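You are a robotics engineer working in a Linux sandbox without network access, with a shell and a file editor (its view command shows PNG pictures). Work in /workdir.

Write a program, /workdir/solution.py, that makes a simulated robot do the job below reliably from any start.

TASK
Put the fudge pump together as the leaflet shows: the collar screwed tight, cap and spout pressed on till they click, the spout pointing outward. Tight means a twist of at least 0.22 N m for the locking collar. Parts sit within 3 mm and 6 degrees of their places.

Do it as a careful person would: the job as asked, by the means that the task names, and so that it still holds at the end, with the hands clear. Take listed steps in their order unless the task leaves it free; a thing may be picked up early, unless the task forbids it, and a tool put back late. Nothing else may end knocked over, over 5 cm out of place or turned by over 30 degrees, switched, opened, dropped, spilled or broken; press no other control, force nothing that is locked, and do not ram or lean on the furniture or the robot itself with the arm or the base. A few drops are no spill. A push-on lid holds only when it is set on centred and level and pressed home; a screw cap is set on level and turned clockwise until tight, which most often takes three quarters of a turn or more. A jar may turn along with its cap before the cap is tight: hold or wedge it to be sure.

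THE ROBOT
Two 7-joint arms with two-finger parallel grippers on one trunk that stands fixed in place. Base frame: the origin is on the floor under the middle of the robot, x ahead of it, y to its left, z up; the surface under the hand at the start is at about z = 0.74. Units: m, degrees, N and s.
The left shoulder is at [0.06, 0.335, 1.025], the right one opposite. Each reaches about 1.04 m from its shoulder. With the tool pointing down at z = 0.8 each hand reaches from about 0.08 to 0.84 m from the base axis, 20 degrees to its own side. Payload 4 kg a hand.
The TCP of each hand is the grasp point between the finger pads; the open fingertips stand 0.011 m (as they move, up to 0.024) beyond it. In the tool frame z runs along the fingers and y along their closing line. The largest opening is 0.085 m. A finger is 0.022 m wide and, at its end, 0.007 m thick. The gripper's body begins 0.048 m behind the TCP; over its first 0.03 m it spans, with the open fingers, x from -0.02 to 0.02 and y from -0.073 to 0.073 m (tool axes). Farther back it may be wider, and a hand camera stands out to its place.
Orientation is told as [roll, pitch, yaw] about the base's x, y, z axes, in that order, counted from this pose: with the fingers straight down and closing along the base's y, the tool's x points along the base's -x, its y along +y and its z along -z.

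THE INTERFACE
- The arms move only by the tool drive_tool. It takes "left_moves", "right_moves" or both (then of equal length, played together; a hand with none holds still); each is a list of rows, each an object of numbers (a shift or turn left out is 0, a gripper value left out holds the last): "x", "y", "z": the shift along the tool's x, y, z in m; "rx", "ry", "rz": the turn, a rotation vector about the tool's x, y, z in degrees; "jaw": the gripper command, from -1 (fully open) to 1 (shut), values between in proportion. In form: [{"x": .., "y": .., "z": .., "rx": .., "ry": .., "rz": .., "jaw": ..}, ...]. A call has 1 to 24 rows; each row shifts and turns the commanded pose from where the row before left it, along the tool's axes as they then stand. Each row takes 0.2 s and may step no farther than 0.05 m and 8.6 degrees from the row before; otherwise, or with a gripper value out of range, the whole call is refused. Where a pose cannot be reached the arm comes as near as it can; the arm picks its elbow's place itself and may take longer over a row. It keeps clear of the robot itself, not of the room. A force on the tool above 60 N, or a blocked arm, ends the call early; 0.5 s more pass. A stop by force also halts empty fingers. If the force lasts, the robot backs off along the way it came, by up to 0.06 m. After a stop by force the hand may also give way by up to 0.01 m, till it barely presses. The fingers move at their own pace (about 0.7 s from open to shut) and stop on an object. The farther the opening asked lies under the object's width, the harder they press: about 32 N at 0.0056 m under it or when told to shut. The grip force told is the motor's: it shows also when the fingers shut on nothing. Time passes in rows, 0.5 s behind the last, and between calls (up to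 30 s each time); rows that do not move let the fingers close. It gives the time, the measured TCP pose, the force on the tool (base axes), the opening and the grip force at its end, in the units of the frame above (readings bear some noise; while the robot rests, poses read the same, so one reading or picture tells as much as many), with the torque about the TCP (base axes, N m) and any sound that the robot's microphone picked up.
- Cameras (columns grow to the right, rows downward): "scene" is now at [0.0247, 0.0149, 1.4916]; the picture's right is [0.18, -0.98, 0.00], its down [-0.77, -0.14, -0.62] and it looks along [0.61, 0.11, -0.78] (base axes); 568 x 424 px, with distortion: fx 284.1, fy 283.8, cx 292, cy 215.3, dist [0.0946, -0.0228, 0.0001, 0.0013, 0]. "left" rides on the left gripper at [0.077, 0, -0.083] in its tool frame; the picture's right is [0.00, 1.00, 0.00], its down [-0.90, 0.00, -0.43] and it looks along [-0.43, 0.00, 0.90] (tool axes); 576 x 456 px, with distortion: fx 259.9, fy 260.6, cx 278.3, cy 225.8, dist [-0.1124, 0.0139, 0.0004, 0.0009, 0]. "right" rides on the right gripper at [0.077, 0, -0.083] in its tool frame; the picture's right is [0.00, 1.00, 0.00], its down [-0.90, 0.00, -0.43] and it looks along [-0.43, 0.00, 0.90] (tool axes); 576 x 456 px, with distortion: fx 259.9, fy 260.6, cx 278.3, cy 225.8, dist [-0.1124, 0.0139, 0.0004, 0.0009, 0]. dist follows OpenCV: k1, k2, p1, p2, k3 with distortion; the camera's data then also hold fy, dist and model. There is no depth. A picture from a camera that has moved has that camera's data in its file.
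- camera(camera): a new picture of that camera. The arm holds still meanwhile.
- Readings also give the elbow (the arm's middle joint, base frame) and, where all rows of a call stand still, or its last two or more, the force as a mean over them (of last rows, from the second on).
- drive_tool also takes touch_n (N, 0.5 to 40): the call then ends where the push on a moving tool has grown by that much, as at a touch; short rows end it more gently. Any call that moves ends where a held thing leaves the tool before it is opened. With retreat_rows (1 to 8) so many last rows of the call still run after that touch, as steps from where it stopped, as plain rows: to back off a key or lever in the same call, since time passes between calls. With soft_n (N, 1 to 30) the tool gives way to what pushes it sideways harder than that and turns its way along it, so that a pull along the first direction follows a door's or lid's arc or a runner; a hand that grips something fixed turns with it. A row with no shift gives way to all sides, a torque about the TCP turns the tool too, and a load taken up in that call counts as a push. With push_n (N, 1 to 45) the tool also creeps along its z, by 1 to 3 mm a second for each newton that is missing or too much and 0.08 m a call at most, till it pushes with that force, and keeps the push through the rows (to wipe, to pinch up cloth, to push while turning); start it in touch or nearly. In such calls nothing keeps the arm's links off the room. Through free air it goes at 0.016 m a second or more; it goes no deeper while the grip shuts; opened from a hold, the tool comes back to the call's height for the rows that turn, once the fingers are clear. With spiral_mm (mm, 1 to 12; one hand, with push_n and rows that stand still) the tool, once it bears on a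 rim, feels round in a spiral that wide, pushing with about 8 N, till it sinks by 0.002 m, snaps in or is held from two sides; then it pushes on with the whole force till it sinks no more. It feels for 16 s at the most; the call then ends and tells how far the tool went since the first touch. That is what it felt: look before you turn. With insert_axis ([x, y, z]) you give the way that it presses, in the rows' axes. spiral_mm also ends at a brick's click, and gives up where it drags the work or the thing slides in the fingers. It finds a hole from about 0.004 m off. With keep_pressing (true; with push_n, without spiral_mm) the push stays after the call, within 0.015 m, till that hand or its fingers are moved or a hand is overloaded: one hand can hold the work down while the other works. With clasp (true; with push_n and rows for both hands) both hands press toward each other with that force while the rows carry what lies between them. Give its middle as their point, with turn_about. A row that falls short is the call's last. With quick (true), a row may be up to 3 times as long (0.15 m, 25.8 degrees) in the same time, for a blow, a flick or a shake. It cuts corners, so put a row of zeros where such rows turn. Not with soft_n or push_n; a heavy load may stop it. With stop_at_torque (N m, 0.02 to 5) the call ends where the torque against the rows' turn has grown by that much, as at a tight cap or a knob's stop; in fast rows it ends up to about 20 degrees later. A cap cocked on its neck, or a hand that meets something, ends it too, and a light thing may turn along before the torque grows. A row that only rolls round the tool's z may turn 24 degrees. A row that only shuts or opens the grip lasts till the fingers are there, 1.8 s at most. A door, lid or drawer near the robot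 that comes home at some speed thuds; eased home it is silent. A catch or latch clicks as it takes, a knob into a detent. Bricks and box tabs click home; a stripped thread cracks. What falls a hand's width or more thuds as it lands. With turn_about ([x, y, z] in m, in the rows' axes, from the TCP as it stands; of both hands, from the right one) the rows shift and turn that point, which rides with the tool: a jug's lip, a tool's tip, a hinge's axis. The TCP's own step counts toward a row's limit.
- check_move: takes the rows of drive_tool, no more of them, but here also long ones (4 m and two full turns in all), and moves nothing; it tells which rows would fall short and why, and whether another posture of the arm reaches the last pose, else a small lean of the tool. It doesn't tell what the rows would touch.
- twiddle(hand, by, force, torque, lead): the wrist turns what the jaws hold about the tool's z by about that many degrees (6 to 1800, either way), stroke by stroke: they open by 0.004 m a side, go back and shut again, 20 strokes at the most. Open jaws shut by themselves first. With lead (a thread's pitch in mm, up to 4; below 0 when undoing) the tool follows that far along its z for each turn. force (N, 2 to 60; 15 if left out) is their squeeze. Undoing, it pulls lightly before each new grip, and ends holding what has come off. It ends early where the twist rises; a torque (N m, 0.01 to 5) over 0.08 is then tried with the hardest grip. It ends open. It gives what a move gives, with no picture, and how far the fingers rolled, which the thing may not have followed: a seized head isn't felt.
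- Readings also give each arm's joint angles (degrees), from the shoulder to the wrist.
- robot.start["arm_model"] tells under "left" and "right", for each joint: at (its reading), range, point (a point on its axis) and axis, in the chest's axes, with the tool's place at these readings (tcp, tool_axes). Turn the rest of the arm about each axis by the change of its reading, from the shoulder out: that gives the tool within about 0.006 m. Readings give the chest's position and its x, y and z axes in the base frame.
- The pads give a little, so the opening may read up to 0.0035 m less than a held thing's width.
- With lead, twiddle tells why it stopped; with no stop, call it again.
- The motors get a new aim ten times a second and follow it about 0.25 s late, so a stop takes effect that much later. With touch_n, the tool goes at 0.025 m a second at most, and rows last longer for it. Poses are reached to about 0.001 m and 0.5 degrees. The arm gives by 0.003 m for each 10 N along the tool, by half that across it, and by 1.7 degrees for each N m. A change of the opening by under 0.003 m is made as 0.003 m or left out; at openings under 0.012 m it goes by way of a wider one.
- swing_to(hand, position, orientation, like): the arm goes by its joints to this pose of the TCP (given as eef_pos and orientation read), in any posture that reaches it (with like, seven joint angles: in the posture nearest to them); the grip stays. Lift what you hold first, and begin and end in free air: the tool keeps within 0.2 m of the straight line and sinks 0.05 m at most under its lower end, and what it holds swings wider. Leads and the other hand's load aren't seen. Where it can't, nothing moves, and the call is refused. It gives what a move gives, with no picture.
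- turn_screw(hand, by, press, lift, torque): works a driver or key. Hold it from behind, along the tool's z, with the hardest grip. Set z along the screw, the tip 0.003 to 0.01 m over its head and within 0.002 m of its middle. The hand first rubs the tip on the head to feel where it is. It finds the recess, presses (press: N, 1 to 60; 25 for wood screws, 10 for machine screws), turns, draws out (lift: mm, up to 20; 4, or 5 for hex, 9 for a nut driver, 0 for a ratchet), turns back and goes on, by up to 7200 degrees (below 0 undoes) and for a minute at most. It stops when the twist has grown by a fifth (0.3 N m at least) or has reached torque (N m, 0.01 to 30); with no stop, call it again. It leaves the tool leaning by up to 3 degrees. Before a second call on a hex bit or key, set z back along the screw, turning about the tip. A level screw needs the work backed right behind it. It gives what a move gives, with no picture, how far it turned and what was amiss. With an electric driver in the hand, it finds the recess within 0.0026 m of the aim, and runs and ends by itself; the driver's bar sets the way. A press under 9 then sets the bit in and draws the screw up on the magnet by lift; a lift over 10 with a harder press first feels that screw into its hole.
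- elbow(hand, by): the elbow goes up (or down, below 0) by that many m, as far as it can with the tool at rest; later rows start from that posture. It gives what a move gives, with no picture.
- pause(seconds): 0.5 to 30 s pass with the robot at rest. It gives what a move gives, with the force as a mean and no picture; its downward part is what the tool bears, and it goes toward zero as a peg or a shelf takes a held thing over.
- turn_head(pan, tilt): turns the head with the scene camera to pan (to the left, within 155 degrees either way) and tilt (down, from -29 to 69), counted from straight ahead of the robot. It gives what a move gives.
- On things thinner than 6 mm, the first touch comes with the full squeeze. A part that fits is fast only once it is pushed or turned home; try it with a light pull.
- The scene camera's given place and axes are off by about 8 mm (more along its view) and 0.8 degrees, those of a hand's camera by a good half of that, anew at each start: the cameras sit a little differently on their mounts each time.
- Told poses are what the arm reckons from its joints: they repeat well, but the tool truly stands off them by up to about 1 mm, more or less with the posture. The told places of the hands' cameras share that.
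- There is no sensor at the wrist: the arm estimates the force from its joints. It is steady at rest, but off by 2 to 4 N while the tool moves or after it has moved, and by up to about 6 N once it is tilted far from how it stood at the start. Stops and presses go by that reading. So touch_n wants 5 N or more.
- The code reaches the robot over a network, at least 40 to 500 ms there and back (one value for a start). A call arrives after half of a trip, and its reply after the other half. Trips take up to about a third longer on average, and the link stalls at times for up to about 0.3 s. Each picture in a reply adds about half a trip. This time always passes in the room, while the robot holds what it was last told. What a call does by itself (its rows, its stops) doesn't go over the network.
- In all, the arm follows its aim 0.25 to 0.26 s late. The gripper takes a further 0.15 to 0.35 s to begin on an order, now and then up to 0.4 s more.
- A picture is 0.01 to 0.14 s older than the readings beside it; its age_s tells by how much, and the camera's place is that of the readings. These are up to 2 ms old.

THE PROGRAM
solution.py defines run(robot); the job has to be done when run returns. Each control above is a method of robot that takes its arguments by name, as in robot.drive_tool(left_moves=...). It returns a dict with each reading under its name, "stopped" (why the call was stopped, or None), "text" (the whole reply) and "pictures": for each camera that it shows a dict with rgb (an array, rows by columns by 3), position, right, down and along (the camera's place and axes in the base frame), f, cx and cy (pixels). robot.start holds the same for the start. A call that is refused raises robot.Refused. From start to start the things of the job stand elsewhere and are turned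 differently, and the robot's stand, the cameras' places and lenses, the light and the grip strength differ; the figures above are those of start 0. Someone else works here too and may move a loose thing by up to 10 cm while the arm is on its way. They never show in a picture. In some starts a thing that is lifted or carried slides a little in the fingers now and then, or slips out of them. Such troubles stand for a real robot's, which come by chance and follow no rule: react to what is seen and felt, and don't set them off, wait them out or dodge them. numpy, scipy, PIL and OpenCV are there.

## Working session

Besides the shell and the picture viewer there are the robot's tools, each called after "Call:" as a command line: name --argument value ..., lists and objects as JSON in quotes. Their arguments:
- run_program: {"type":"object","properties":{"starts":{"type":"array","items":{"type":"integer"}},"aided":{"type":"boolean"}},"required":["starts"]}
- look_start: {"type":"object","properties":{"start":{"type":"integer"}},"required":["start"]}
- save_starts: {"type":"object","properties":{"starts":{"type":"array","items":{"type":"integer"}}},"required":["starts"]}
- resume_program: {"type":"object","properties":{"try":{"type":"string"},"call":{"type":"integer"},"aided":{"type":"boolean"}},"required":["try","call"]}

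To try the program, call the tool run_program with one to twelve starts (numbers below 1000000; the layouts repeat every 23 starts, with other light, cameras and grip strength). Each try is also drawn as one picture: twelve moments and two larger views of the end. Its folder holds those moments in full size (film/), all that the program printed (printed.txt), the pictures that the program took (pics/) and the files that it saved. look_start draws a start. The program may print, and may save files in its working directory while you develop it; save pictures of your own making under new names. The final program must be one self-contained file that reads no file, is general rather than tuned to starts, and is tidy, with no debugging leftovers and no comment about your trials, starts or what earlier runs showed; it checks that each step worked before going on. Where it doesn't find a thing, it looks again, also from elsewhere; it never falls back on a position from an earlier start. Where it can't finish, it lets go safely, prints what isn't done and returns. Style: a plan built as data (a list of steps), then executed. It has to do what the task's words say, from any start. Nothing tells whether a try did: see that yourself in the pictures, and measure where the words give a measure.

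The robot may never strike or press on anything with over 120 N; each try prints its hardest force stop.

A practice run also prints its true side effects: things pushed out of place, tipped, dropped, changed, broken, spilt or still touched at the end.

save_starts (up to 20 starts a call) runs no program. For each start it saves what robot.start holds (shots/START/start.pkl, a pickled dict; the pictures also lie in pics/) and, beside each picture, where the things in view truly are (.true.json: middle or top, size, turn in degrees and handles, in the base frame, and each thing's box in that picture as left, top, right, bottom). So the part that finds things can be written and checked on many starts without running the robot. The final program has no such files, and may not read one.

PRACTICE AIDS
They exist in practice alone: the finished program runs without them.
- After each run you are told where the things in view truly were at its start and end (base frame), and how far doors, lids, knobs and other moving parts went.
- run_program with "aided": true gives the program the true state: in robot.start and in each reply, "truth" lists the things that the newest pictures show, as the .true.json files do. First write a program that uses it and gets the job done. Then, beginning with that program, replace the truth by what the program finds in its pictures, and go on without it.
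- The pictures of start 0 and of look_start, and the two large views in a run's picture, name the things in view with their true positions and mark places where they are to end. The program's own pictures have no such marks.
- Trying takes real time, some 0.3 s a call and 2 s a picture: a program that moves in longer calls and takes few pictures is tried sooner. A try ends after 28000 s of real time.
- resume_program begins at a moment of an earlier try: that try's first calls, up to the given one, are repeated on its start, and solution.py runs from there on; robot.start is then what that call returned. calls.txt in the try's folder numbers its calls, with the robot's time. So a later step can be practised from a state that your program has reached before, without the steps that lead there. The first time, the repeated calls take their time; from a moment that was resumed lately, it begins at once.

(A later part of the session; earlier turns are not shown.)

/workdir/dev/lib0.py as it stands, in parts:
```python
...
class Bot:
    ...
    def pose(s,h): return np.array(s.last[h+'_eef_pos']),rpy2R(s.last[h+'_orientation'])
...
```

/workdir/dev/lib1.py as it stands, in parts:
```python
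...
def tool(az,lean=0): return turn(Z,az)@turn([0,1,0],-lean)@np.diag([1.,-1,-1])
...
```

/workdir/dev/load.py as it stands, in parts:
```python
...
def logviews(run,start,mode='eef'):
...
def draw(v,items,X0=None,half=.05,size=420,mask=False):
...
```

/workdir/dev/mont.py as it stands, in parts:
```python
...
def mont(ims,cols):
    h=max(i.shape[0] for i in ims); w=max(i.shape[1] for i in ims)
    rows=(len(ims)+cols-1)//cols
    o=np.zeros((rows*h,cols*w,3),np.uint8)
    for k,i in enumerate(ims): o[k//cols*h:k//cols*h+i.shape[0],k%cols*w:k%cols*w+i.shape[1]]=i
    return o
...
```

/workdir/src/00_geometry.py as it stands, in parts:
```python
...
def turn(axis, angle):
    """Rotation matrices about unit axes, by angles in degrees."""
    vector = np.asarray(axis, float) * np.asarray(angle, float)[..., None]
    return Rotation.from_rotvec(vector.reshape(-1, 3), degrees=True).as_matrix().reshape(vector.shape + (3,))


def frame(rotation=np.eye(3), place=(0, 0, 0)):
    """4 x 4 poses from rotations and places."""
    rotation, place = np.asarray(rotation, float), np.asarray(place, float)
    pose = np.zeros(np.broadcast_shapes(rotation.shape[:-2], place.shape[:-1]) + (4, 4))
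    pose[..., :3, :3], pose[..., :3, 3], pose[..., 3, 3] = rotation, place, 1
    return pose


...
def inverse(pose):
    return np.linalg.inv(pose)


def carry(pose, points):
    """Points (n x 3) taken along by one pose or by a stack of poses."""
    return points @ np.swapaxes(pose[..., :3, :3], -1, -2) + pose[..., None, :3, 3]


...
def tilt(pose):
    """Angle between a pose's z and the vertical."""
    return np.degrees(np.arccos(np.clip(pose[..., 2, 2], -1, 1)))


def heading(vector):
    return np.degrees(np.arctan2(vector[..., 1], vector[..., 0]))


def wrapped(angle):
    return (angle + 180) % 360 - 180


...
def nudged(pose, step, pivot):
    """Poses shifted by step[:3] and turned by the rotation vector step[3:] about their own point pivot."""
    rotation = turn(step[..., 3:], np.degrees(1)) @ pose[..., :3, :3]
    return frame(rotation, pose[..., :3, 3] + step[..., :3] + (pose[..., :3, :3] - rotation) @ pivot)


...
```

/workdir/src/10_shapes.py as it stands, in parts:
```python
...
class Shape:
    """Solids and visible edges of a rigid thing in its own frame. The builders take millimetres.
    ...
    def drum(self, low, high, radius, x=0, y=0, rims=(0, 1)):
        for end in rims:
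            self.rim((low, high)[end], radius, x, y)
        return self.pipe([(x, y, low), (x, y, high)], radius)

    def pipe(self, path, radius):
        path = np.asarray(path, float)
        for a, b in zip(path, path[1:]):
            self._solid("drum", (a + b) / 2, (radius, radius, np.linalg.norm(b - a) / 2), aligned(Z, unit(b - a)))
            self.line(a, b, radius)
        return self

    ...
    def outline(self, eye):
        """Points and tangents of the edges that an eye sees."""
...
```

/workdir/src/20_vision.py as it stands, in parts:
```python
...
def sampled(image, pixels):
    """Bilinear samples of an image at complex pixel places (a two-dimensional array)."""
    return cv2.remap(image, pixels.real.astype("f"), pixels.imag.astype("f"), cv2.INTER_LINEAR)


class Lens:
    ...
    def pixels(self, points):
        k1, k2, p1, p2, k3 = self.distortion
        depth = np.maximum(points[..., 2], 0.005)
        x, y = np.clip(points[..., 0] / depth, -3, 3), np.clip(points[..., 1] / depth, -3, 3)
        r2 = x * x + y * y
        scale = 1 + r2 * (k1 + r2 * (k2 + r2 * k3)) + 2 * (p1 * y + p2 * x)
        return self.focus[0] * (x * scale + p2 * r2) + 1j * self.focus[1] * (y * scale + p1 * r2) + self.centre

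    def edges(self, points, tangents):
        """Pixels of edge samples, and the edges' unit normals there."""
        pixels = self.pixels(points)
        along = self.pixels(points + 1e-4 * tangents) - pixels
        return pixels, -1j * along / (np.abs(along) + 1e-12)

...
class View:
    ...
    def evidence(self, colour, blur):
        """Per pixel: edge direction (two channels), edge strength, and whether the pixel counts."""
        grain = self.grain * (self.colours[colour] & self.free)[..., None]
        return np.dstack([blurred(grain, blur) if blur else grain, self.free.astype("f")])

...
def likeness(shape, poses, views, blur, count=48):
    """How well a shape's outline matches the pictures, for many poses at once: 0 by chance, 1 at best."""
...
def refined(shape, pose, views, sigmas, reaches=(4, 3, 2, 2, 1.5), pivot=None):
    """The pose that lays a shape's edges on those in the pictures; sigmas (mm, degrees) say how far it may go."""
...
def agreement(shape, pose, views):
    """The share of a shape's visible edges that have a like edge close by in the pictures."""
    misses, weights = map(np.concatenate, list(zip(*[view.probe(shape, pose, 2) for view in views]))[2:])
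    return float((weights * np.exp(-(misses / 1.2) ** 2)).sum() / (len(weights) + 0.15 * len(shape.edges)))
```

View /workdir/pics/a.png

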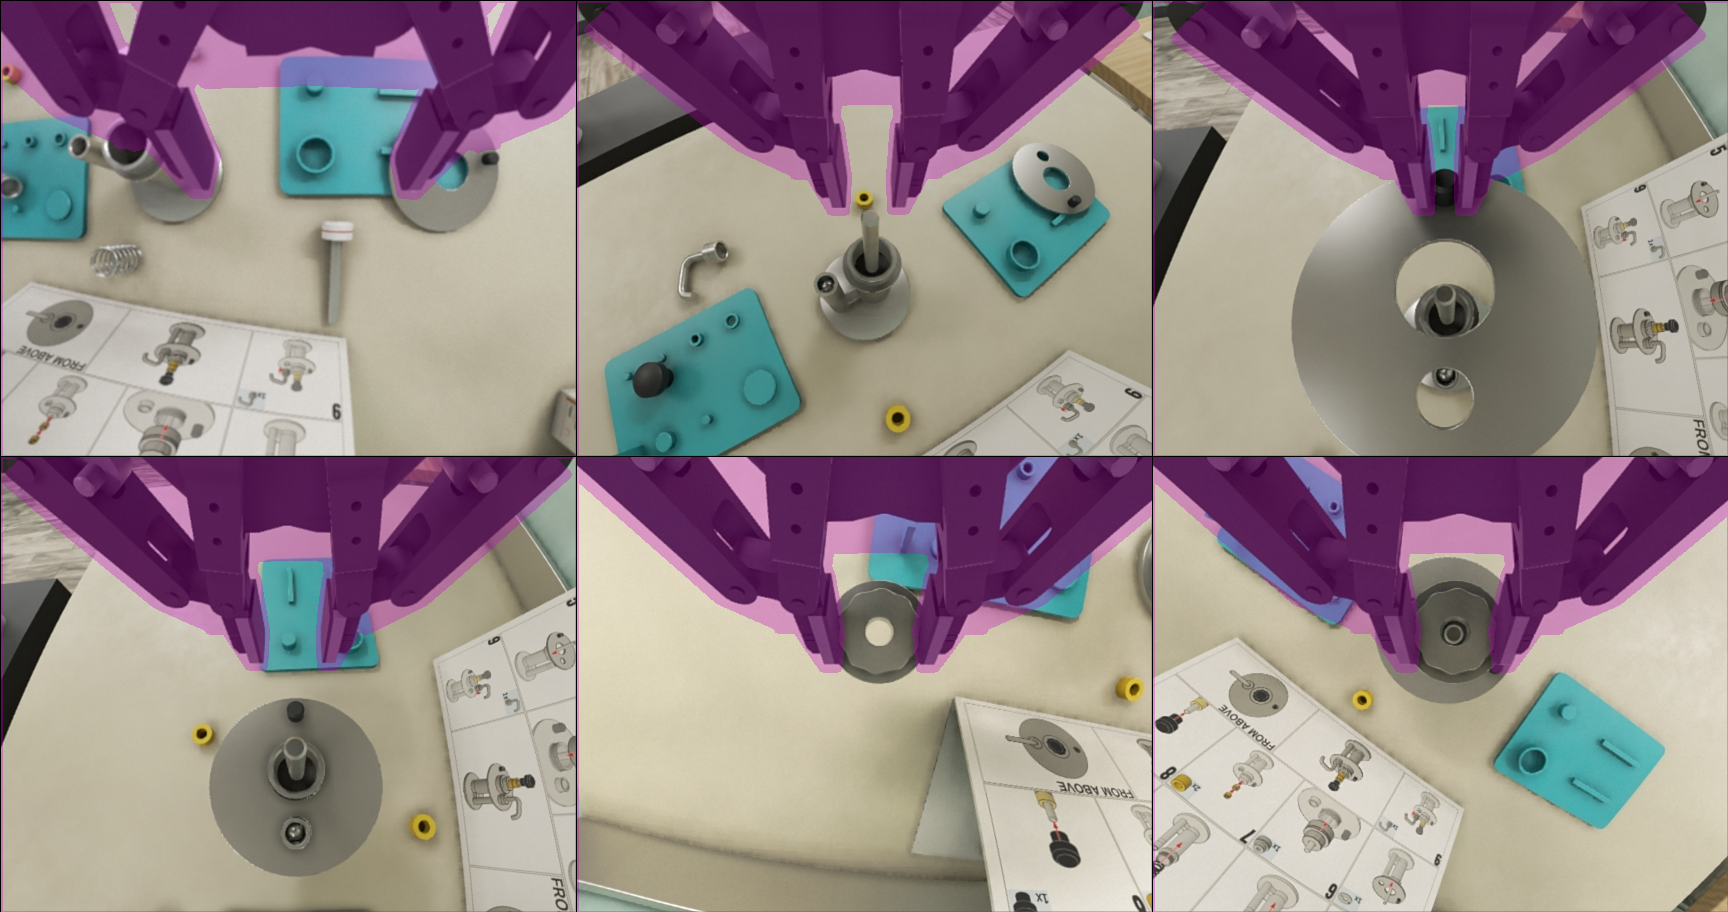

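```bash
cd /workdir; cat dev/lib0.py | head -60; cat dev/mont.py; cat dev/e10.py | tail -40; cat > /tmp/t.py <<'E'
exec(open('/workdir/dev/load.py').read())
V,M=logviews('004_start0',0)
print(len(V))
for t in V[0].truth: print(t)
for i,v in enumerate(V): print(i,v.side,v.tool[:3,3],[t['name'] for t in v.truth][:20] if i<2 else '')
E
python /tmp/t.py
```

```text
import numpy as np, cv2, pickle, time
from scipy.spatial.transform import Rotation as Rot
R0=np.diag([-1.,1.,-1.])
CAM_P=np.array([0.077,0,-0.083])
CAM_R=np.array([[0,1,0],[-0.9032,0,-0.4293],[-0.4293,0,0.9032]]).T  # columns right, down, along in tool
def rpy2R(o): return Rot.from_euler('xyz',o,degrees=True).as_matrix()@R0
def R2rpy(R): return Rot.from_matrix(R@R0.T).as_euler('xyz',degrees=True)
def unit(v): v=np.asarray(v,float); return v/np.linalg.norm(v)
class Bot:
    def __init__(s,robot):
        s.r=robot; s.last=robot.start; s.n=0; s.log=[]
    def pose(s,h): return np.array(s.last[h+'_eef_pos']),rpy2R(s.last[h+'_orientation'])
    def rows(s,p0,Ra,p1,Rb,step=0.04,ang=8.0,n=None):
        rv=Rot.from_matrix(Ra.T@Rb).as_rotvec()
        if n is None: n=max(1,int(np.ceil(np.linalg.norm(p1-p0)/step)),int(np.ceil(np.degrees(np.linalg.norm(rv))/ang)))
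        out=[];R=Ra
        for i in range(n):
            d=R.T@(p1-p0)/n; r=np.degrees(rv)/n
            out.append(dict(x=float(d[0]),y=float(d[1]),z=float(d[2]),rx=float(r[0]),ry=float(r[1]),rz=float(r[2])))
            R=R@Rot.from_rotvec(rv/n).as_matrix()
        return out
    def drive(s,h,rows,**kw):
        s.last=s.r.drive_tool(**{h+'_moves':rows},**kw); return s.last
    def move(s,h,p,R,jaw=None,step=0.04,ang=8.0,**kw):
        p=np.asarray(p,float)
        p0,Ra=s.pose(h); rows=s.rows(p0,Ra,p,R,step,ang)
        if jaw is not None: rows[0]['jaw']=jaw
        for i in range(0,len(rows),24):
            r=s.drive(h,rows[i:i+24],**kw)
            if r['stopped']: print('STOP',r['stopped']); break
        p1,R1=s.pose(h)
        print('move',h,np.round(p,4),'err',np.round((p1-p)*1000,1),round(np.degrees(Rot.from_matrix(R1.T@R).magnitude()),2),'t',s.last['time'],'J',s.last[h+'_joint angles'])
        return s.last
    def pic(s,c,name=None):
        r=s.r.camera(camera=c); p=r['pictures'][c]
        s.log.append((name,c,p,r.get('truth'),{k:v for k,v in s.last.items() if k not in('pictures','truth','arm_model')}))
        return p
    def save(s):
        pickle.dump(s.log,open('log.pkl','wb'))
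    def view(s,h,target,az,el,dist,jaw=None):
        # camera looks at target, from azimuth az (direction of looking), elevation el (down)
        a,e=np.radians(az),np.radians(el)
        along=np.array([np.cos(a)*np.cos(e),np.sin(a)*np.cos(e),-np.sin(e)])
        right=np.array([-np.sin(a),np.cos(a),0]); down=np.cross(along,right)
        Rc=np.c_[right,down,along]; R=Rc@CAM_R.T
        pc=np.asarray(target)-along*dist
        return pc-R@CAM_P,R
def ray(p,uv):
    K=np.array([[p['f'],0,p['cx']],[0,p['fy'],p['cy']],[0,0,1.]])
    n=cv2.undistortPointsIter(np.asarray(uv,float).reshape(-1,1,2),K,np.asarray(p['dist'],float),None,None,(3,30,1e-9)).reshape(-1,2)
    d=n[:,:1]*p['right']+n[:,1:]*p['down']+p['along']
    return d/np.linalg.norm(d,axis=1,keepdims=True)
def onz(p,uv,z):
    d=ray(p,uv); return p['position']+d*((z-p['position'][2])/d[:,2])[:,None]
def proj(p,X):
    X=np.asarray(X,float).reshape(-1,3)-p['position']
    z=X@p['along']; x=X@p['right']/z; y=X@p['down']/z
    k1,k2,p1,p2,k3=p['dist']; r2=x*x+y*y; k=1+k1*r2+k2*r2*r2+k3*r2**3
    return np.c_[p['f']*(x*k+2*p1*x*y+p2*(r2+2*x*x))+p['cx'],p['fy']*(y*k+p1*(r2+2*y*y)+2*p2*x*y)+p['cy']]
import sys,cv2,numpy as np,glob
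def mont(ims,cols):
    h=max(i.shape[0] for i in ims); w=max(i.shape[1] for i in ims)
    rows=(len(ims)+cols-1)//cols
    o=np.zeros((rows*h,cols*w,3),np.uint8)
    for k,i in enumerate(ims): o[k//cols*h:k//cols*h+i.shape[0],k%cols*w:k%cols*w+i.shape[1]]=i
    return o
if __name__=='__main__':
    out,cols,sc=sys.argv[1],int(sys.argv[2]),float(sys.argv[3])
    ims=[]
    for f in sys.argv[4:]:
        im=cv2.imread(f)
        if 'left' in f or 'right' in f: im=im[::-1,::-1]
        im=cv2.resize(im,None,fx=sc,fy=sc,interpolation=cv2.INTER_CUBIC if sc>1 else cv2.INTER_AREA)
        cv2.putText(im,f.split('/')[-1][:-4],(5,20),0,0.6,(0,0,255),2)
        ims.append(im)
    cv2.imwrite(out,mont(ims,cols))
def run(robot):
    b=B3(robot); R=tool(0,25)
    for h,ys in(('left',(.14,.42)),('right',(-.10,-.36))):
        pts=[(.45,ys[0]),(.69,ys[0]),(.69,ys[1]),(.45,ys[1])]
        if h=='left': b.go('right',[.42,-.36,1.03],step=.05,ang=8)
        for k,(x,y) in enumerate(pts):
            if k==0:
                t=b.last['time']; q=np.array(b.last[h+'_joint angles']); b.swing(h,[x,y,.94],R); print(h,round(b.last['time']-t,1),(np.array(b.last[h+'_joint angles'])-q).round())
            else: b.go(h,[x,y,.94],R,step=.048)
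            b.see(h)
    b.save()
39
{'name': 'large valve ball', 'centre': [0.769, -0.34, 0.749], 'size': [0.018, 0.018, 0.018], 'yaw': -157.0, 'tilt': 0, 'foot_top_z': [0.74, 0.758]}
{'name': 'pump spring', 'centre': [0.778, 0.07, 0.765], 'size': [0.034, 0.034, 0.05], 'yaw': -88.0, 'tilt': 0, 'foot_top_z': [0.74, 0.79]}
{'name': 'pump plunger', 'centre': [0.555, 0.042, 0.799], 'size': [0.034, 0.034, 0.118], 'yaw': 102.0, 'tilt': 0, 'foot_top_z': [0.74, 0.858]}
{'name': 'pump cover', 'centre': [0.551, 0.448, 0.76], 'size': [0.14, 0.14, 0.019], 'yaw': 18.0, 'tilt': 9, 'foot_top_z': [0.736, 0.785]}
{'name': 'portion ring', 'centre': [0.509, -0.173, 0.747], 'size': [0.026, 0.026, 0.014], 'yaw': 51.0, 'tilt': 0, 'foot_top_z': [0.74, 0.754]}
{'name': 'portion ring', 'centre': [0.579, -0.16, 0.755], 'size': [0.026, 0.026, 0.014], 'yaw': 176.0, 'tilt': 0, 'foot_top_z': [0.748, 0.762]}
{'name': 'small valve ball', 'centre': [0.756, -0.17, 0.747], 'size': [0.014, 0.014, 0.014], 'yaw': -149.0, 'tilt': 0, 'foot_top_z': [0.74, 0.754]}
{'name': 'locking collar', 'centre': [0.771, -0.016, 0.757], 'size': [0.054, 0.054, 0.034], 'yaw': -35.0, 'tilt': 0, 'foot_top_z': [0.74, 0.774]}
{'name': 'plunger cap', 'centre': [0.63, -0.081, 0.764], 'size': [0.038, 0.038, 0.033], 'yaw': -57.0, 'tilt': 0, 'foot_top_z': [0.748, 0.781]}
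{'name': 'pump spout', 'centre': [0.761, -0.219, 0.751], 'size': [0.077, 0.029, 0.07], 'yaw': 149.0, 'tilt': 101, 'foot_top_z': [0.73, 0.772]}
{'name': 'pump body', 'centre': [0.65, 0.088, 0.798], 'size': [0.116, 0.116, 0.116], 'yaw': -90.0, 'tilt': 0, 'foot_top_z': [0.74, 0.856]}
{'name': 'fudge pump leaflet', 'centre': [0.928, 0.105, 0.873], 'size': [0.42, 0.193, 0.265], 'yaw': -89.0, 'tilt': 0, 'foot_top_z': [0.74, 1.005]}
{'name': 'large drying board', 'centre': [0.599, 0.349, 0.751], 'size': [0.23, 0.17, 0.022], 'yaw': -107.0, 'tilt': 0, 'foot_top_z': [0.74, 0.762]}
{'name': 'small drying board', 'centre': [0.65, -0.145, 0.772], 'size': [0.22, 0.16, 0.064], 'yaw': -90.0, 'tilt': 0, 'foot_top_z': [0.74, 0.804]}
0 left [0.63 0.11 0.97] ['large valve ball', 'pump spring', 'pump plunger', 'pump cover', 'portion ring', 'portion ring', 'small valve ball', 'locking collar', 'plunger cap', 'pump spout', 'pump body', 'fudge pump leaflet', 'large drying board', 'small drying board']
1 left [0.65 0.09 0.92] ['large valve ball', 'pump spring', 'pump plunger', 'pump cover', 'portion ring', 'portion ring', 'small valve ball', 'locking collar', 'plunger cap', 'pump spout', 'pump body', 'fudge pump leaflet', 'small drying board', 'large drying board']
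2 left [0.65 0.09 0.92] 
3 left [0.65 0.09 0.92] 
4 left [0.65 0.09 0.92] 
5 left [0.6  0.13 0.92] 
6 left [0.56 0.09 0.93] 
7 left [0.51 0.04 0.89] 
8 left [0.53 0.07 0.89] 
9 left [0.54 0.04 0.92] 
10 left [0.58 0.45 0.83] 
11 left [0.55 0.45 0.83] 
12 left [0.55 0.45 0.83] 
13 left [0.55 0.45 0.83] 
14 left [0.55 0.45 0.83] 
15 left [0.51 0.42 0.84] 
16 left [0.63 0.35 0.86] 
17 left [0.55 0.35 0.86] 
18 left [0.57 0.38 0.86] 
19 left [0.76 0.09 0.88] 
20 left [0.76 0.09 0.88] 
21 right [ 0.63 -0.19  0.95] 
22 right [ 0.6  -0.14  0.86] 
23 right [ 0.63 -0.18  0.86] 
24 right [ 0.71 -0.21  0.91] 
25 right [ 0.76 -0.22  0.81] 
26 right [ 0.76 -0.22  0.81] 
27 right [ 0.76 -0.22  0.81] 
28 right [ 0.75 -0.24  0.82] 
29 right [ 0.76 -0.06  0.9 ] 
30 right [ 0.76 -0.05  0.88] 
31 right [ 0.74 -0.06  0.86] 
32 right [ 0.61 -0.09  0.82] 
33 right [ 0.62 -0.1   0.82] 
34 right [ 0.54 -0.17  0.8 ] 
35 right [ 0.52 -0.17  0.8 ] 
36 right [ 0.49 -0.17  0.8 ] 
37 right [ 0.73 -0.31  0.94] 
38 right [ 0.78 -0.34  0.8 ] 
```

```bash
cd /workdir; cat >> dev/load.py <<'E'
NAMES={'large valve ball':'LARGE_BALL','small valve ball':'SMALL_BALL','pump spring':'SPRING','pump plunger':'PLUNGER','pump cover':'COVER','portion ring':'RING','locking collar':'COLLAR','plunger cap':'CAP','pump spout':'SPOUT','pump body':'BODY','fudge pump leaflet':'LEAFLET','large drying board':'LARGE_BOARD','small drying board':'SMALL_BOARD'}
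def tcentre(t):
    return np.array({'pump spout':(.024,0,.035)}.get(t['name'],(0,0,t['size'][2]/2)))
def tposes(t):
    """candidate poses from a truth entry"""
    c=tcentre(t)
    if t['name']=='fudge pump leaflet':
        R=turn(Z,t['yaw']+90); return frame(R,np.r_[t['centre'][:2],TABLE]-R@(.0965,0,0))[None]
    if t['tilt']<1 or 'ball' in t['name']: R=turn(Z,t['yaw'])[None]
    else:
        R=np.array([turn(turn(Z,a)@X,t['tilt'])@turn(Z,b) for a in range(0,360,6) for b in (range(0,360,6) if t['name'] in('pump spout','pump cover') else [0])])
        if t['name'] in('pump spout','pump cover'): R=R[np.abs(wrapped(heading(R[:,:,0])-t['yaw']))<6]
    return frame(R,np.array(t['centre'])-R@c)
def tfit(t,views):
    sh=globals()[NAMES[t['name']]]; P=tposes(t)
    p=P[np.argmax(likeness(sh,P,views,1.5))] if len(P)>1 else P[0]
    return sh,p
E
cat > /tmp/t.py <<'E'
exec(open('/workdir/dev/load.py').read())
V,M=logviews('004_start0',0)
ims=[]
for t in V[0].truth:
    if 'board' in t['name'] or 'leaf' in t['name']: continue
    c=np.array(t['centre'])
    d=[np.linalg.norm(v.pose[:3,3]-c) if v.at(v.free,v.lens.pixels(carry(inverse(v.pose),c[None])))[0] and carry(inverse(v.pose),c[None])[0,2]>.03 else 9 for v in V]
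    vs=[V[i] for i in np.argsort(d)[:4]]
    sh,p=tfit(t,vs); t0=time.time()
    q=refined(sh,p,vs,[3,3,3,3,3,5]); 
    print(t['name'],np.argsort(d)[:4],(carry(q,tcentre(t)[None])[0]-c)*1000,round(float(tilt(q)),1),t['tilt'],'agree',round(agreement(sh,q,vs),2),'like',likeness(sh,q[None],vs,1.5),round(time.time()-t0,3))
    for v in vs[:2]: ims.append(draw(v,[(sh,q)],c,max(t['size'])*.7,380))
cv2.imwrite('/workdir/pics/a.png',mont(ims[:10],5)); cv2.imwrite('/workdir/pics/b.png',mont(ims[10:],4))
E
python /tmp/t.py
```

```text
large valve ball [38 28 26 25] [-0.75 -0.51 -1.63] 0.0 0 agree 0.45 like [0.45] 0.025
pump spring [20 19 30 29] [ 0.33 -0.32 -1.1 ] 0.3 0 agree 0.38 like [0.23] 0.032
pump plunger [ 7  6  8 32] [-0.1  -0.08  0.37] 0.7 0 agree 0.51 like [0.44] 0.029
pump cover [18 13 14 12] [0.27 0.05 0.94] 8.3 9 agree 0.69 like [0.66] 0.028
portion ring [35 36 34 22] [0.1  0.62 0.41] 0.8 0 agree 0.68 like [0.64] 0.023
portion ring [33 32 34 22] [0.08 0.18 0.15] 0.3 0 agree 0.52 like [0.59] 0.024
small valve ball [27 25 26 28] [ 0.36 -1.15 -0.82] 0.0 0 agree 0.38 like [0.25] 0.022
locking collar [30 31 29 20] [ 0.46 -0.72 -2.95] 0.7 0 agree 0.5 like [0.44] 0.029
plunger cap [32 33 31 22] [-1.4   0.86 -0.4 ] 1.1 0 agree 0.28 like [0.3] 0.027
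pump spout [26 25 27 28] [-1.49 -0.75  2.54] 97.8 101 agree 0.32 like [0.35] 0.036
pump body [20 19  3  4] [ 0.39 -0.5  -0.99] 0.0 0 agree 0.59 like [0.59] 0.04
```

View /workdir/pics/a.png

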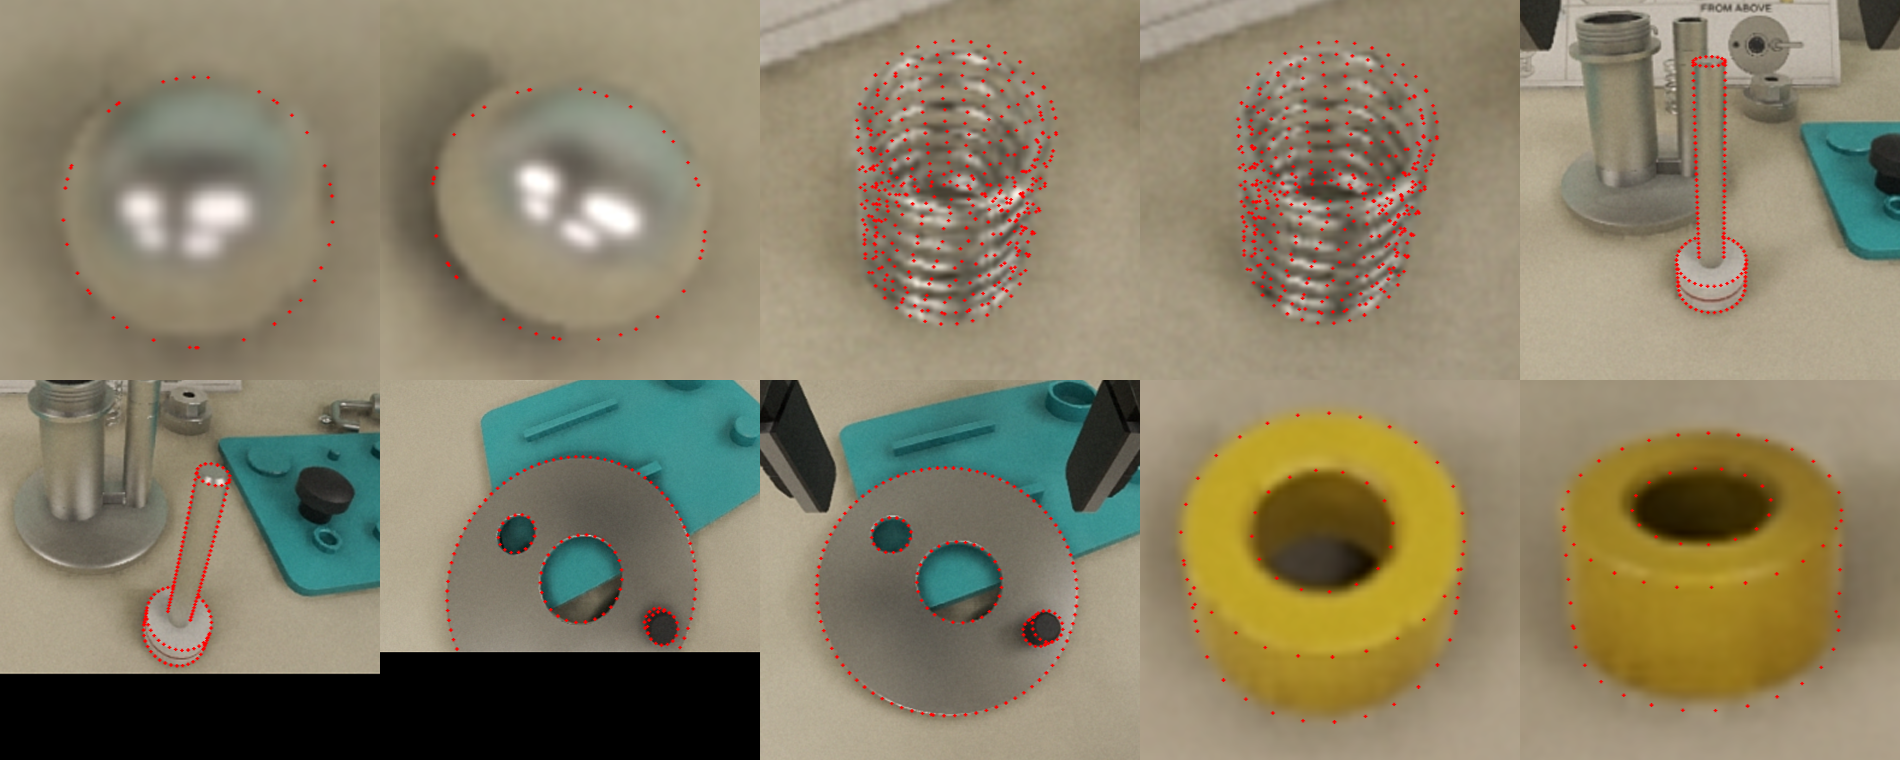

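View /workdir/pics/b.png

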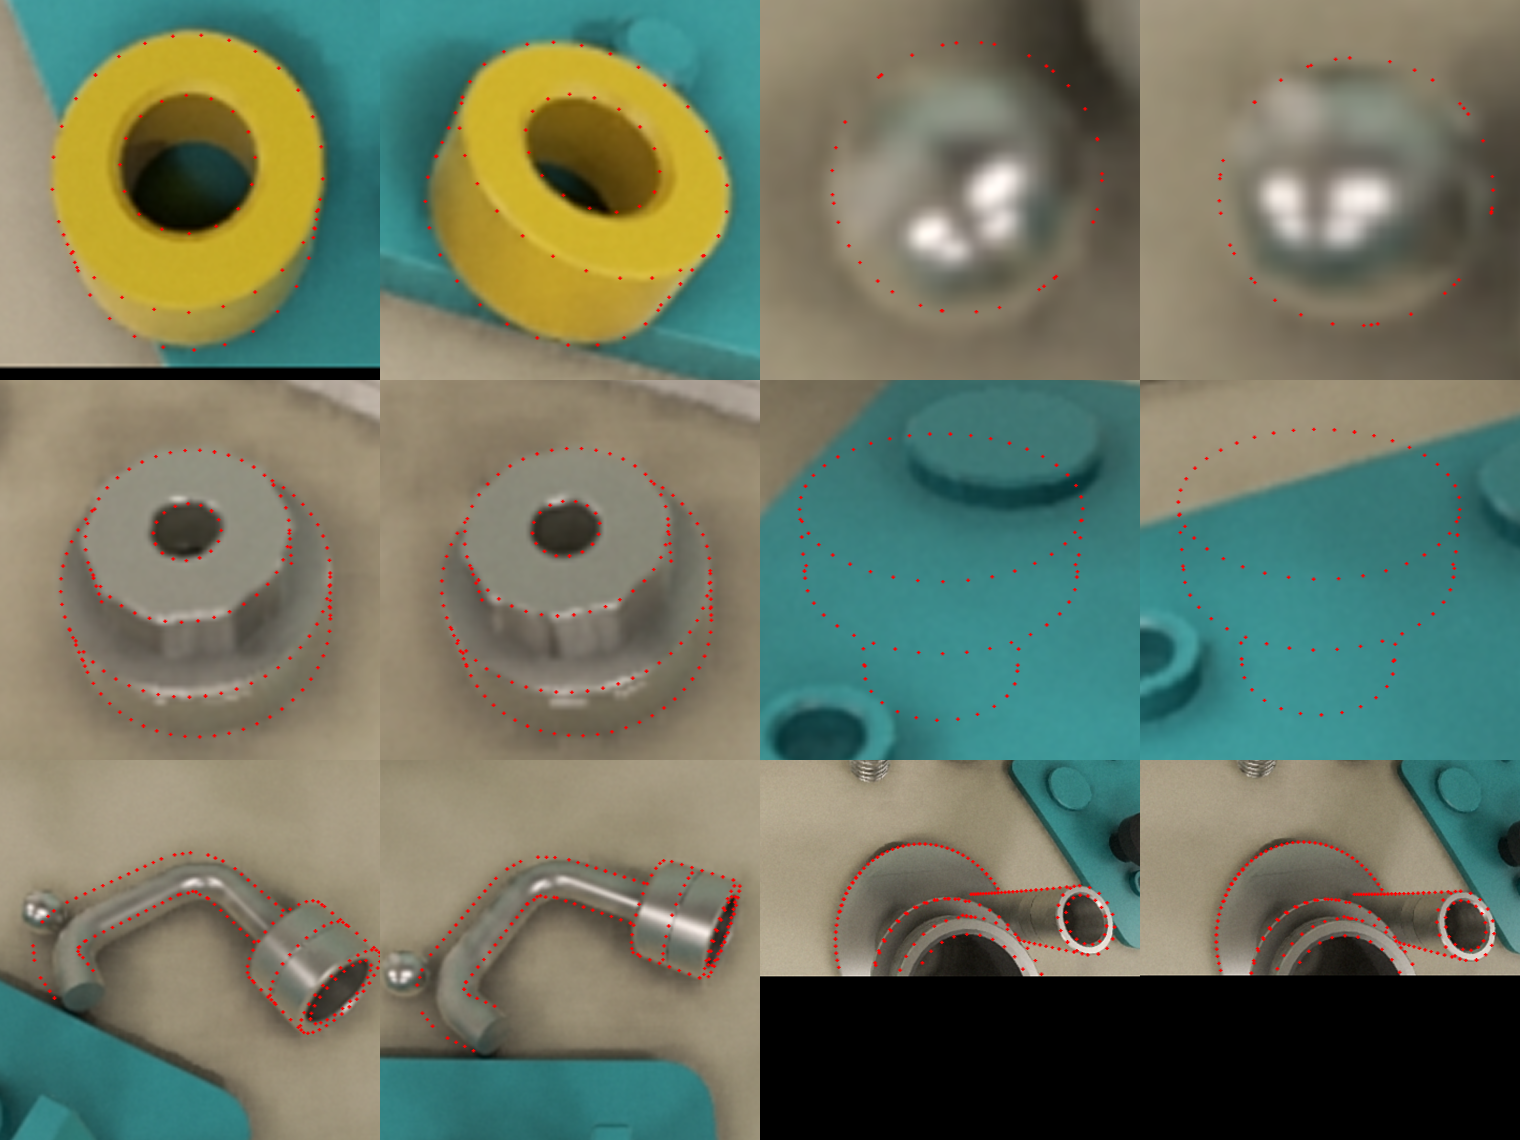

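```bash
cd /workdir; cat >> dev/load.py <<'E'
def fscore(sh,pose,views,blur=1.):
    tot=n=0
    for v in views:
        if not hasattr(v,'ev'): v.ev={}
        k=(sh.colour,blur)
        if k not in v.ev: v.ev[k]=v.evidence(sh.colour,blur)
        rel=inverse(v.pose)@pose; P,T=sh.outline(inverse(rel)[:3,3]); px,nm=v.lens.edges(carry(rel,P),T@rel[:3,:3].T)
        f=sampled(v.ev[k],px[None])[0]; n2=nm*nm
        tot+=(f[:,0]*n2.real+f[:,1]*n2.imag).sum(); n+=f[:,3].sum()
    return tot/(n+1)
def near(V,c,n):
    c=np.array(c)
    d=[np.linalg.norm(v.pose[:3,3]-c) if v.at(v.free,v.lens.pixels(carry(inverse(v.pose),c[None])))[0] and carry(inverse(v.pose),c[None])[0,2]>.03 else 9 for v in V]
    return [V[i] for i in np.argsort(d)[:n] if d[i]<9]
E
cat > /tmp/t.py <<'E'
exec(open('/workdir/dev/load.py').read())
V,M=logviews('004_start0',0)
t=[t for t in V[0].truth if 'spout' in t['name']][0]
vs=near(V,t['centre'],5)
sh,p=tfit(t,vs); p=refined(sh,p,vs,[3,3,3,3,3,5])
# top-down rectified onto the spout's plane
ims=[]
for v in vs[:4]:
    s=8; xs,zs=np.meshgrid(np.arange(-25,75,1/s),np.arange(85,-10,-1/s))
    P=np.stack([xs,0*xs,zs],-1).reshape(-1,3)*MM
    px=v.lens.pixels(carry(inverse(v.pose)@p,P)).reshape(xs.shape)
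    im=cv2.remap(v.rgb[...,::-1],px.real.astype('f'),px.imag.astype('f'),cv2.INTER_CUBIC)
    for x in range(-20,75,10):
        for z in range(-10,85,10): cv2.circle(im,((x+25)*s,(85-z)*s),2,(0,0,255) if x and z else (255,0,0),-1)
    ims.append(im); print(inverse(inverse(v.pose)@p)[:3,3]*1000)
cv2.imwrite('/workdir/pics/a.png',mont(ims[:2],2))
t=[t for t in V[32].truth if 'cap' in t['name']][0]; print(t)
vs=near(V[22:],t['centre'],4)
sh,p=tfit(t,vs)
ims=[draw(v,[(sh,p)],t['centre'],.03,400) for v in vs]
t=[t for t in V[0].truth if 'spring' in t['name']][0]
vs=near(V,t['centre'],8)
ims+=[draw(v,[],t['centre'],.035,400) for v in vs]
cv2.imwrite('/workdir/pics/b.png',mont(ims,4))
E
python /tmp/t.py
```

```text
[ 64.38 121.85 -55.84]
[ 87.14 129.01 -29.94]
[ 95.9  140.32  23.64]
[ 57.86  90.78 -96.75]
{'name': 'plunger cap', 'centre': [0.678, -0.154, 0.764], 'size': [0.038, 0.038, 0.033], 'yaw': -57.0, 'tilt': 0, 'foot_top_z': [0.748, 0.781]}
```

View /workdir/pics/a.png

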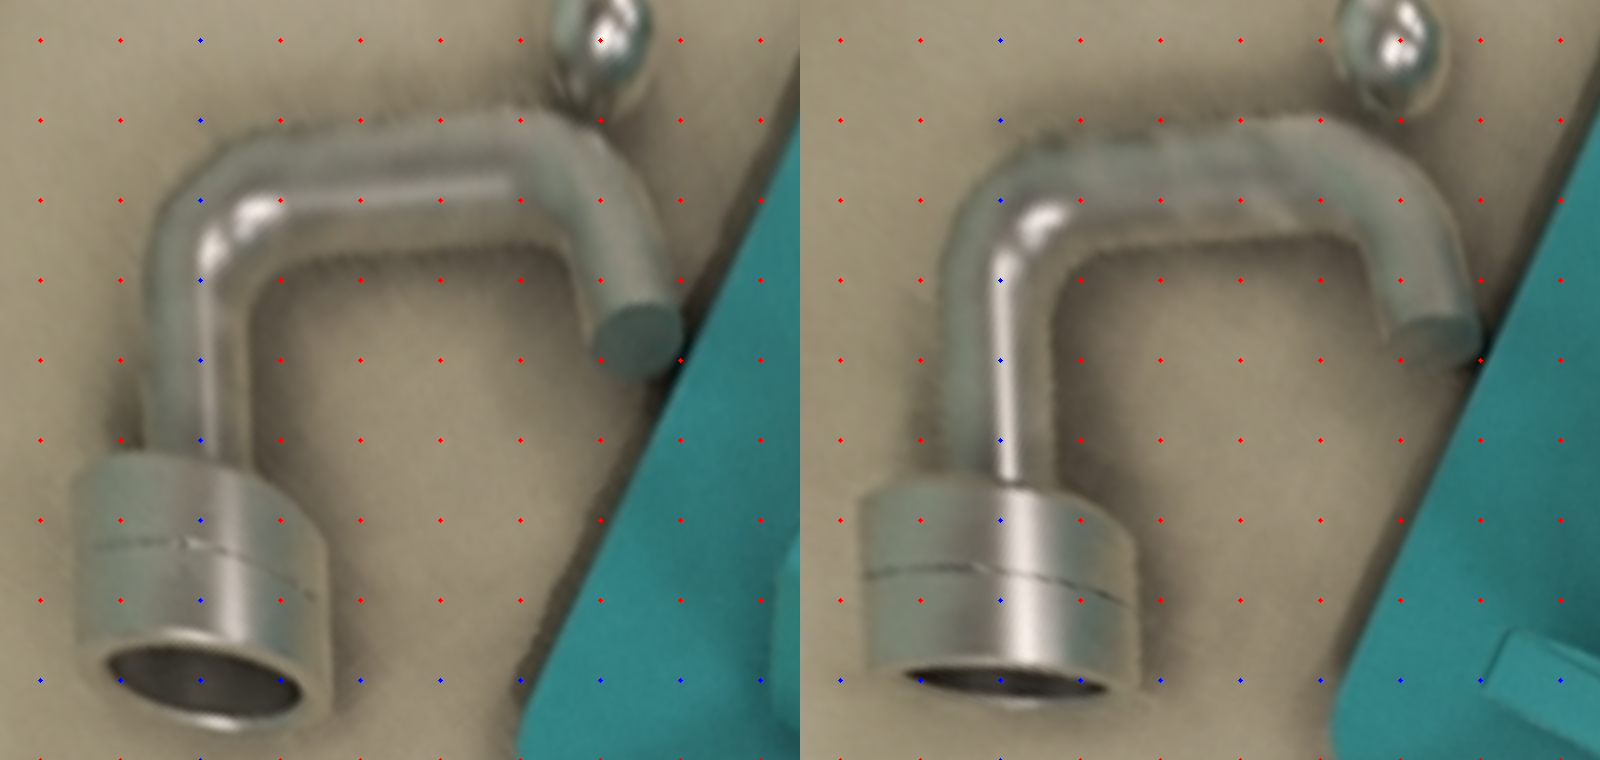

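View /workdir/pics/b.png

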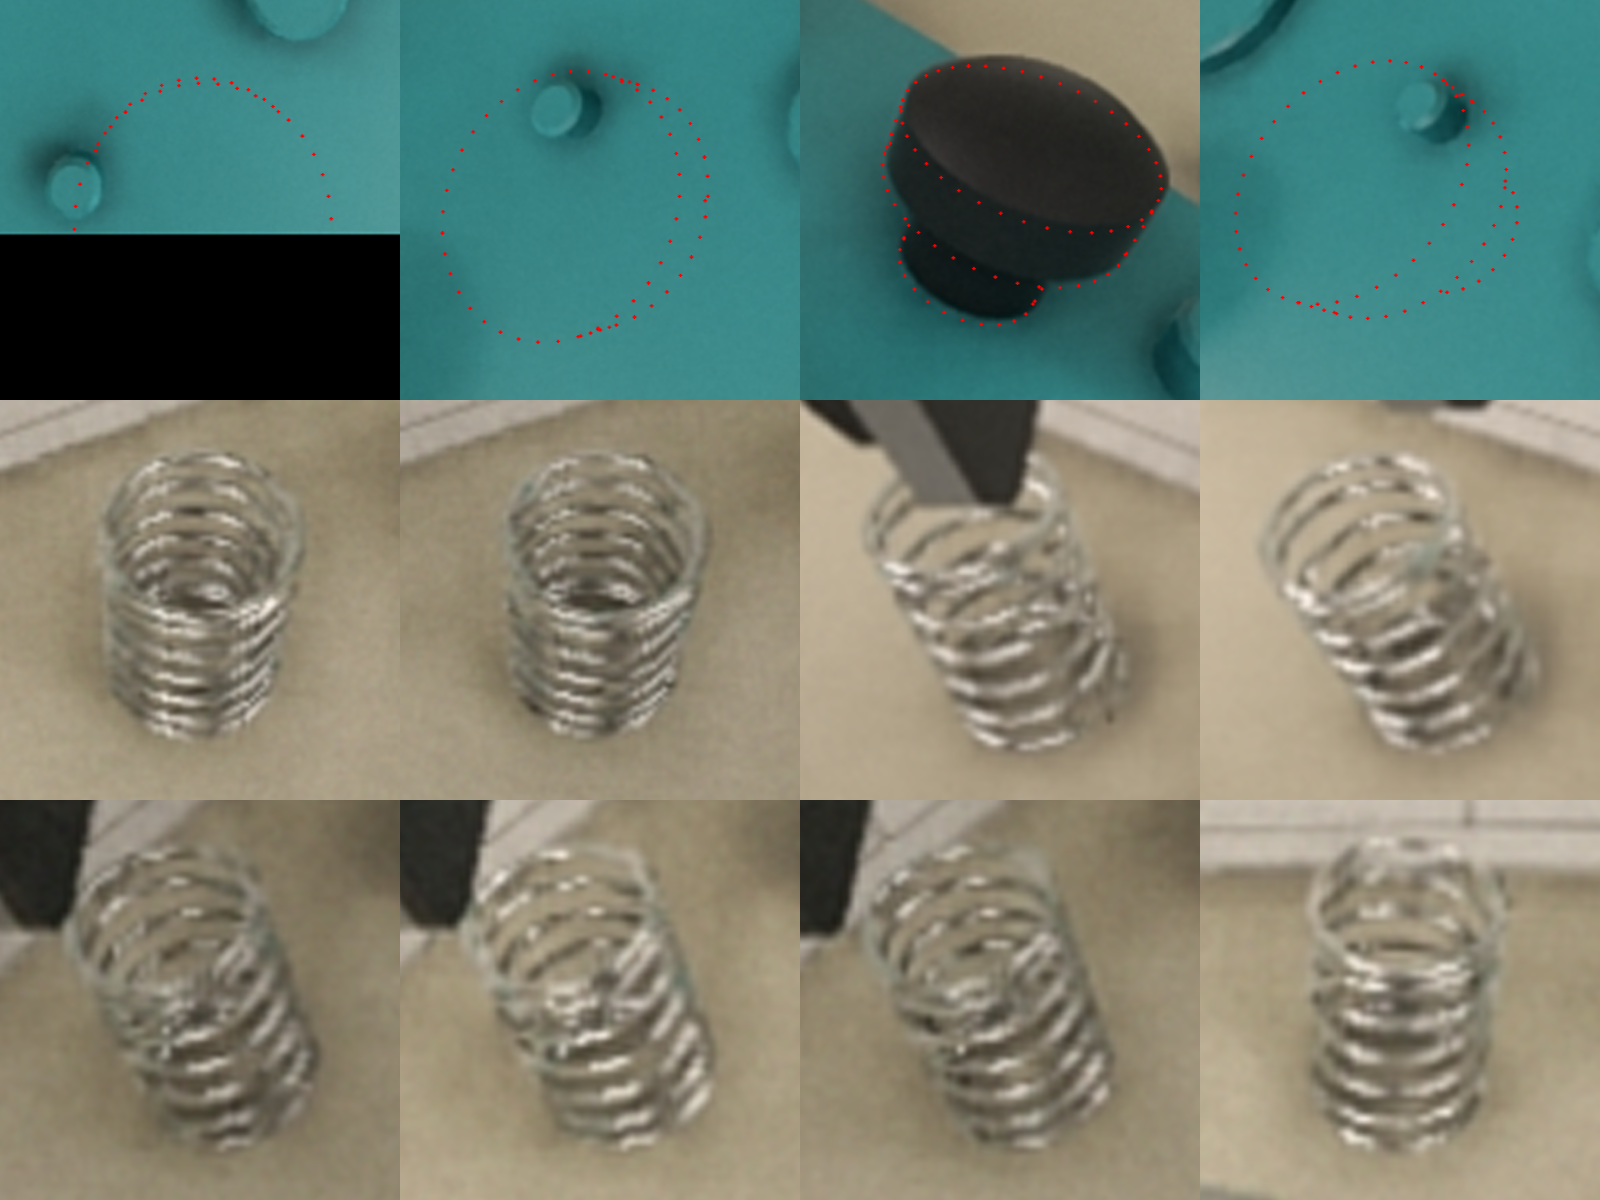

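```bash
cd /workdir; cat > /tmp/t.py <<'E'
exec(open('/workdir/dev/load.py').read())
from scipy.optimize import minimize
V,M=logviews('004_start0',0)
t=[t for t in V[0].truth if 'spout' in t['name']][0]
vs=near(V,t['centre'],6)
def mk(a):
    return (Shape(spacing=2).drum(0,a[0],14.5).rim(0,a[1]).rim(a[2],14.5).pipe([(0,0,a[0]),(0,0,a[3]),(a[4],0,a[5]),(a[6],0,a[7]),(a[8],0,a[9]),(a[10],0,a[11]),(a[12],0,a[13])],a[14]))
a=np.array([21.5,11.5,11,52,3,59,10,62.5,42,64,50,59,55.5,42,6.])
SPOUT=mk(a); sh,p=tfit(t,vs); p=refined(sh,p,vs,[3,3,3,3,3,5])
def f(x,blur): return -fscore(mk(x[6:]),nudged(p,np.r_[x[:3]*MM,np.radians(x[3:6])],tcentre(t)),vs,blur)
x=np.r_[np.zeros(6),a]; rng=np.random.default_rng(0)
for blur in (1.,.5):
    s=.6
    for it in range(16):
        C=x+s*rng.normal(size=(50,len(x))); F=np.array([f(c,blur)+2e-4*((c[6:]-a)**2).sum() for c in C]); o=np.argsort(F)[:10]; x=C[o].mean(0); s*=.94
    print(blur,f(x,blur),x)
q=nudged(p,np.r_[x[:3]*MM,np.radians(x[3:6])],tcentre(t))
print((carry(q,tcentre(t)[None])[0]-t['centre'])*1000,tilt(q),heading(q[:3,0]),t)
ims=[draw(v,[(mk(x[6:]),q)],t['centre'],.055,500) for v in vs]
cv2.imwrite('/workdir/pics/a.png',mont(ims,3))
E
time python /tmp/t.py
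```

```text
1.0 -0.5020306915532889 [ 0.35  0.38  0.34 -0.67 -0.19 -1.4  20.57 12.68 10.58 51.84  4.16 58.34  9.79 61.77 42.09 62.79 49.11 59.42 54.95 42.77  5.51]
0.5 -0.5293795112892805 [ 0.59  0.46  0.19 -1.06  0.16 -1.89 20.42 12.26 10.85 52.12  3.77 58.21 10.22 61.48 42.51 62.67 49.42 59.16 55.46 42.53  5.61]
[-1.28 -0.67 -0.28] 99.64042767018455 150.81910148012403 {'name': 'pump spout', 'centre': [0.761, -0.219, 0.751], 'size': [0.077, 0.029, 0.07], 'yaw': 149.0, 'tilt': 101, 'foot_top_z': [0.73, 0.772]}
real	0m8.286s
user	0m8.109s
sys	0m0.384s
```

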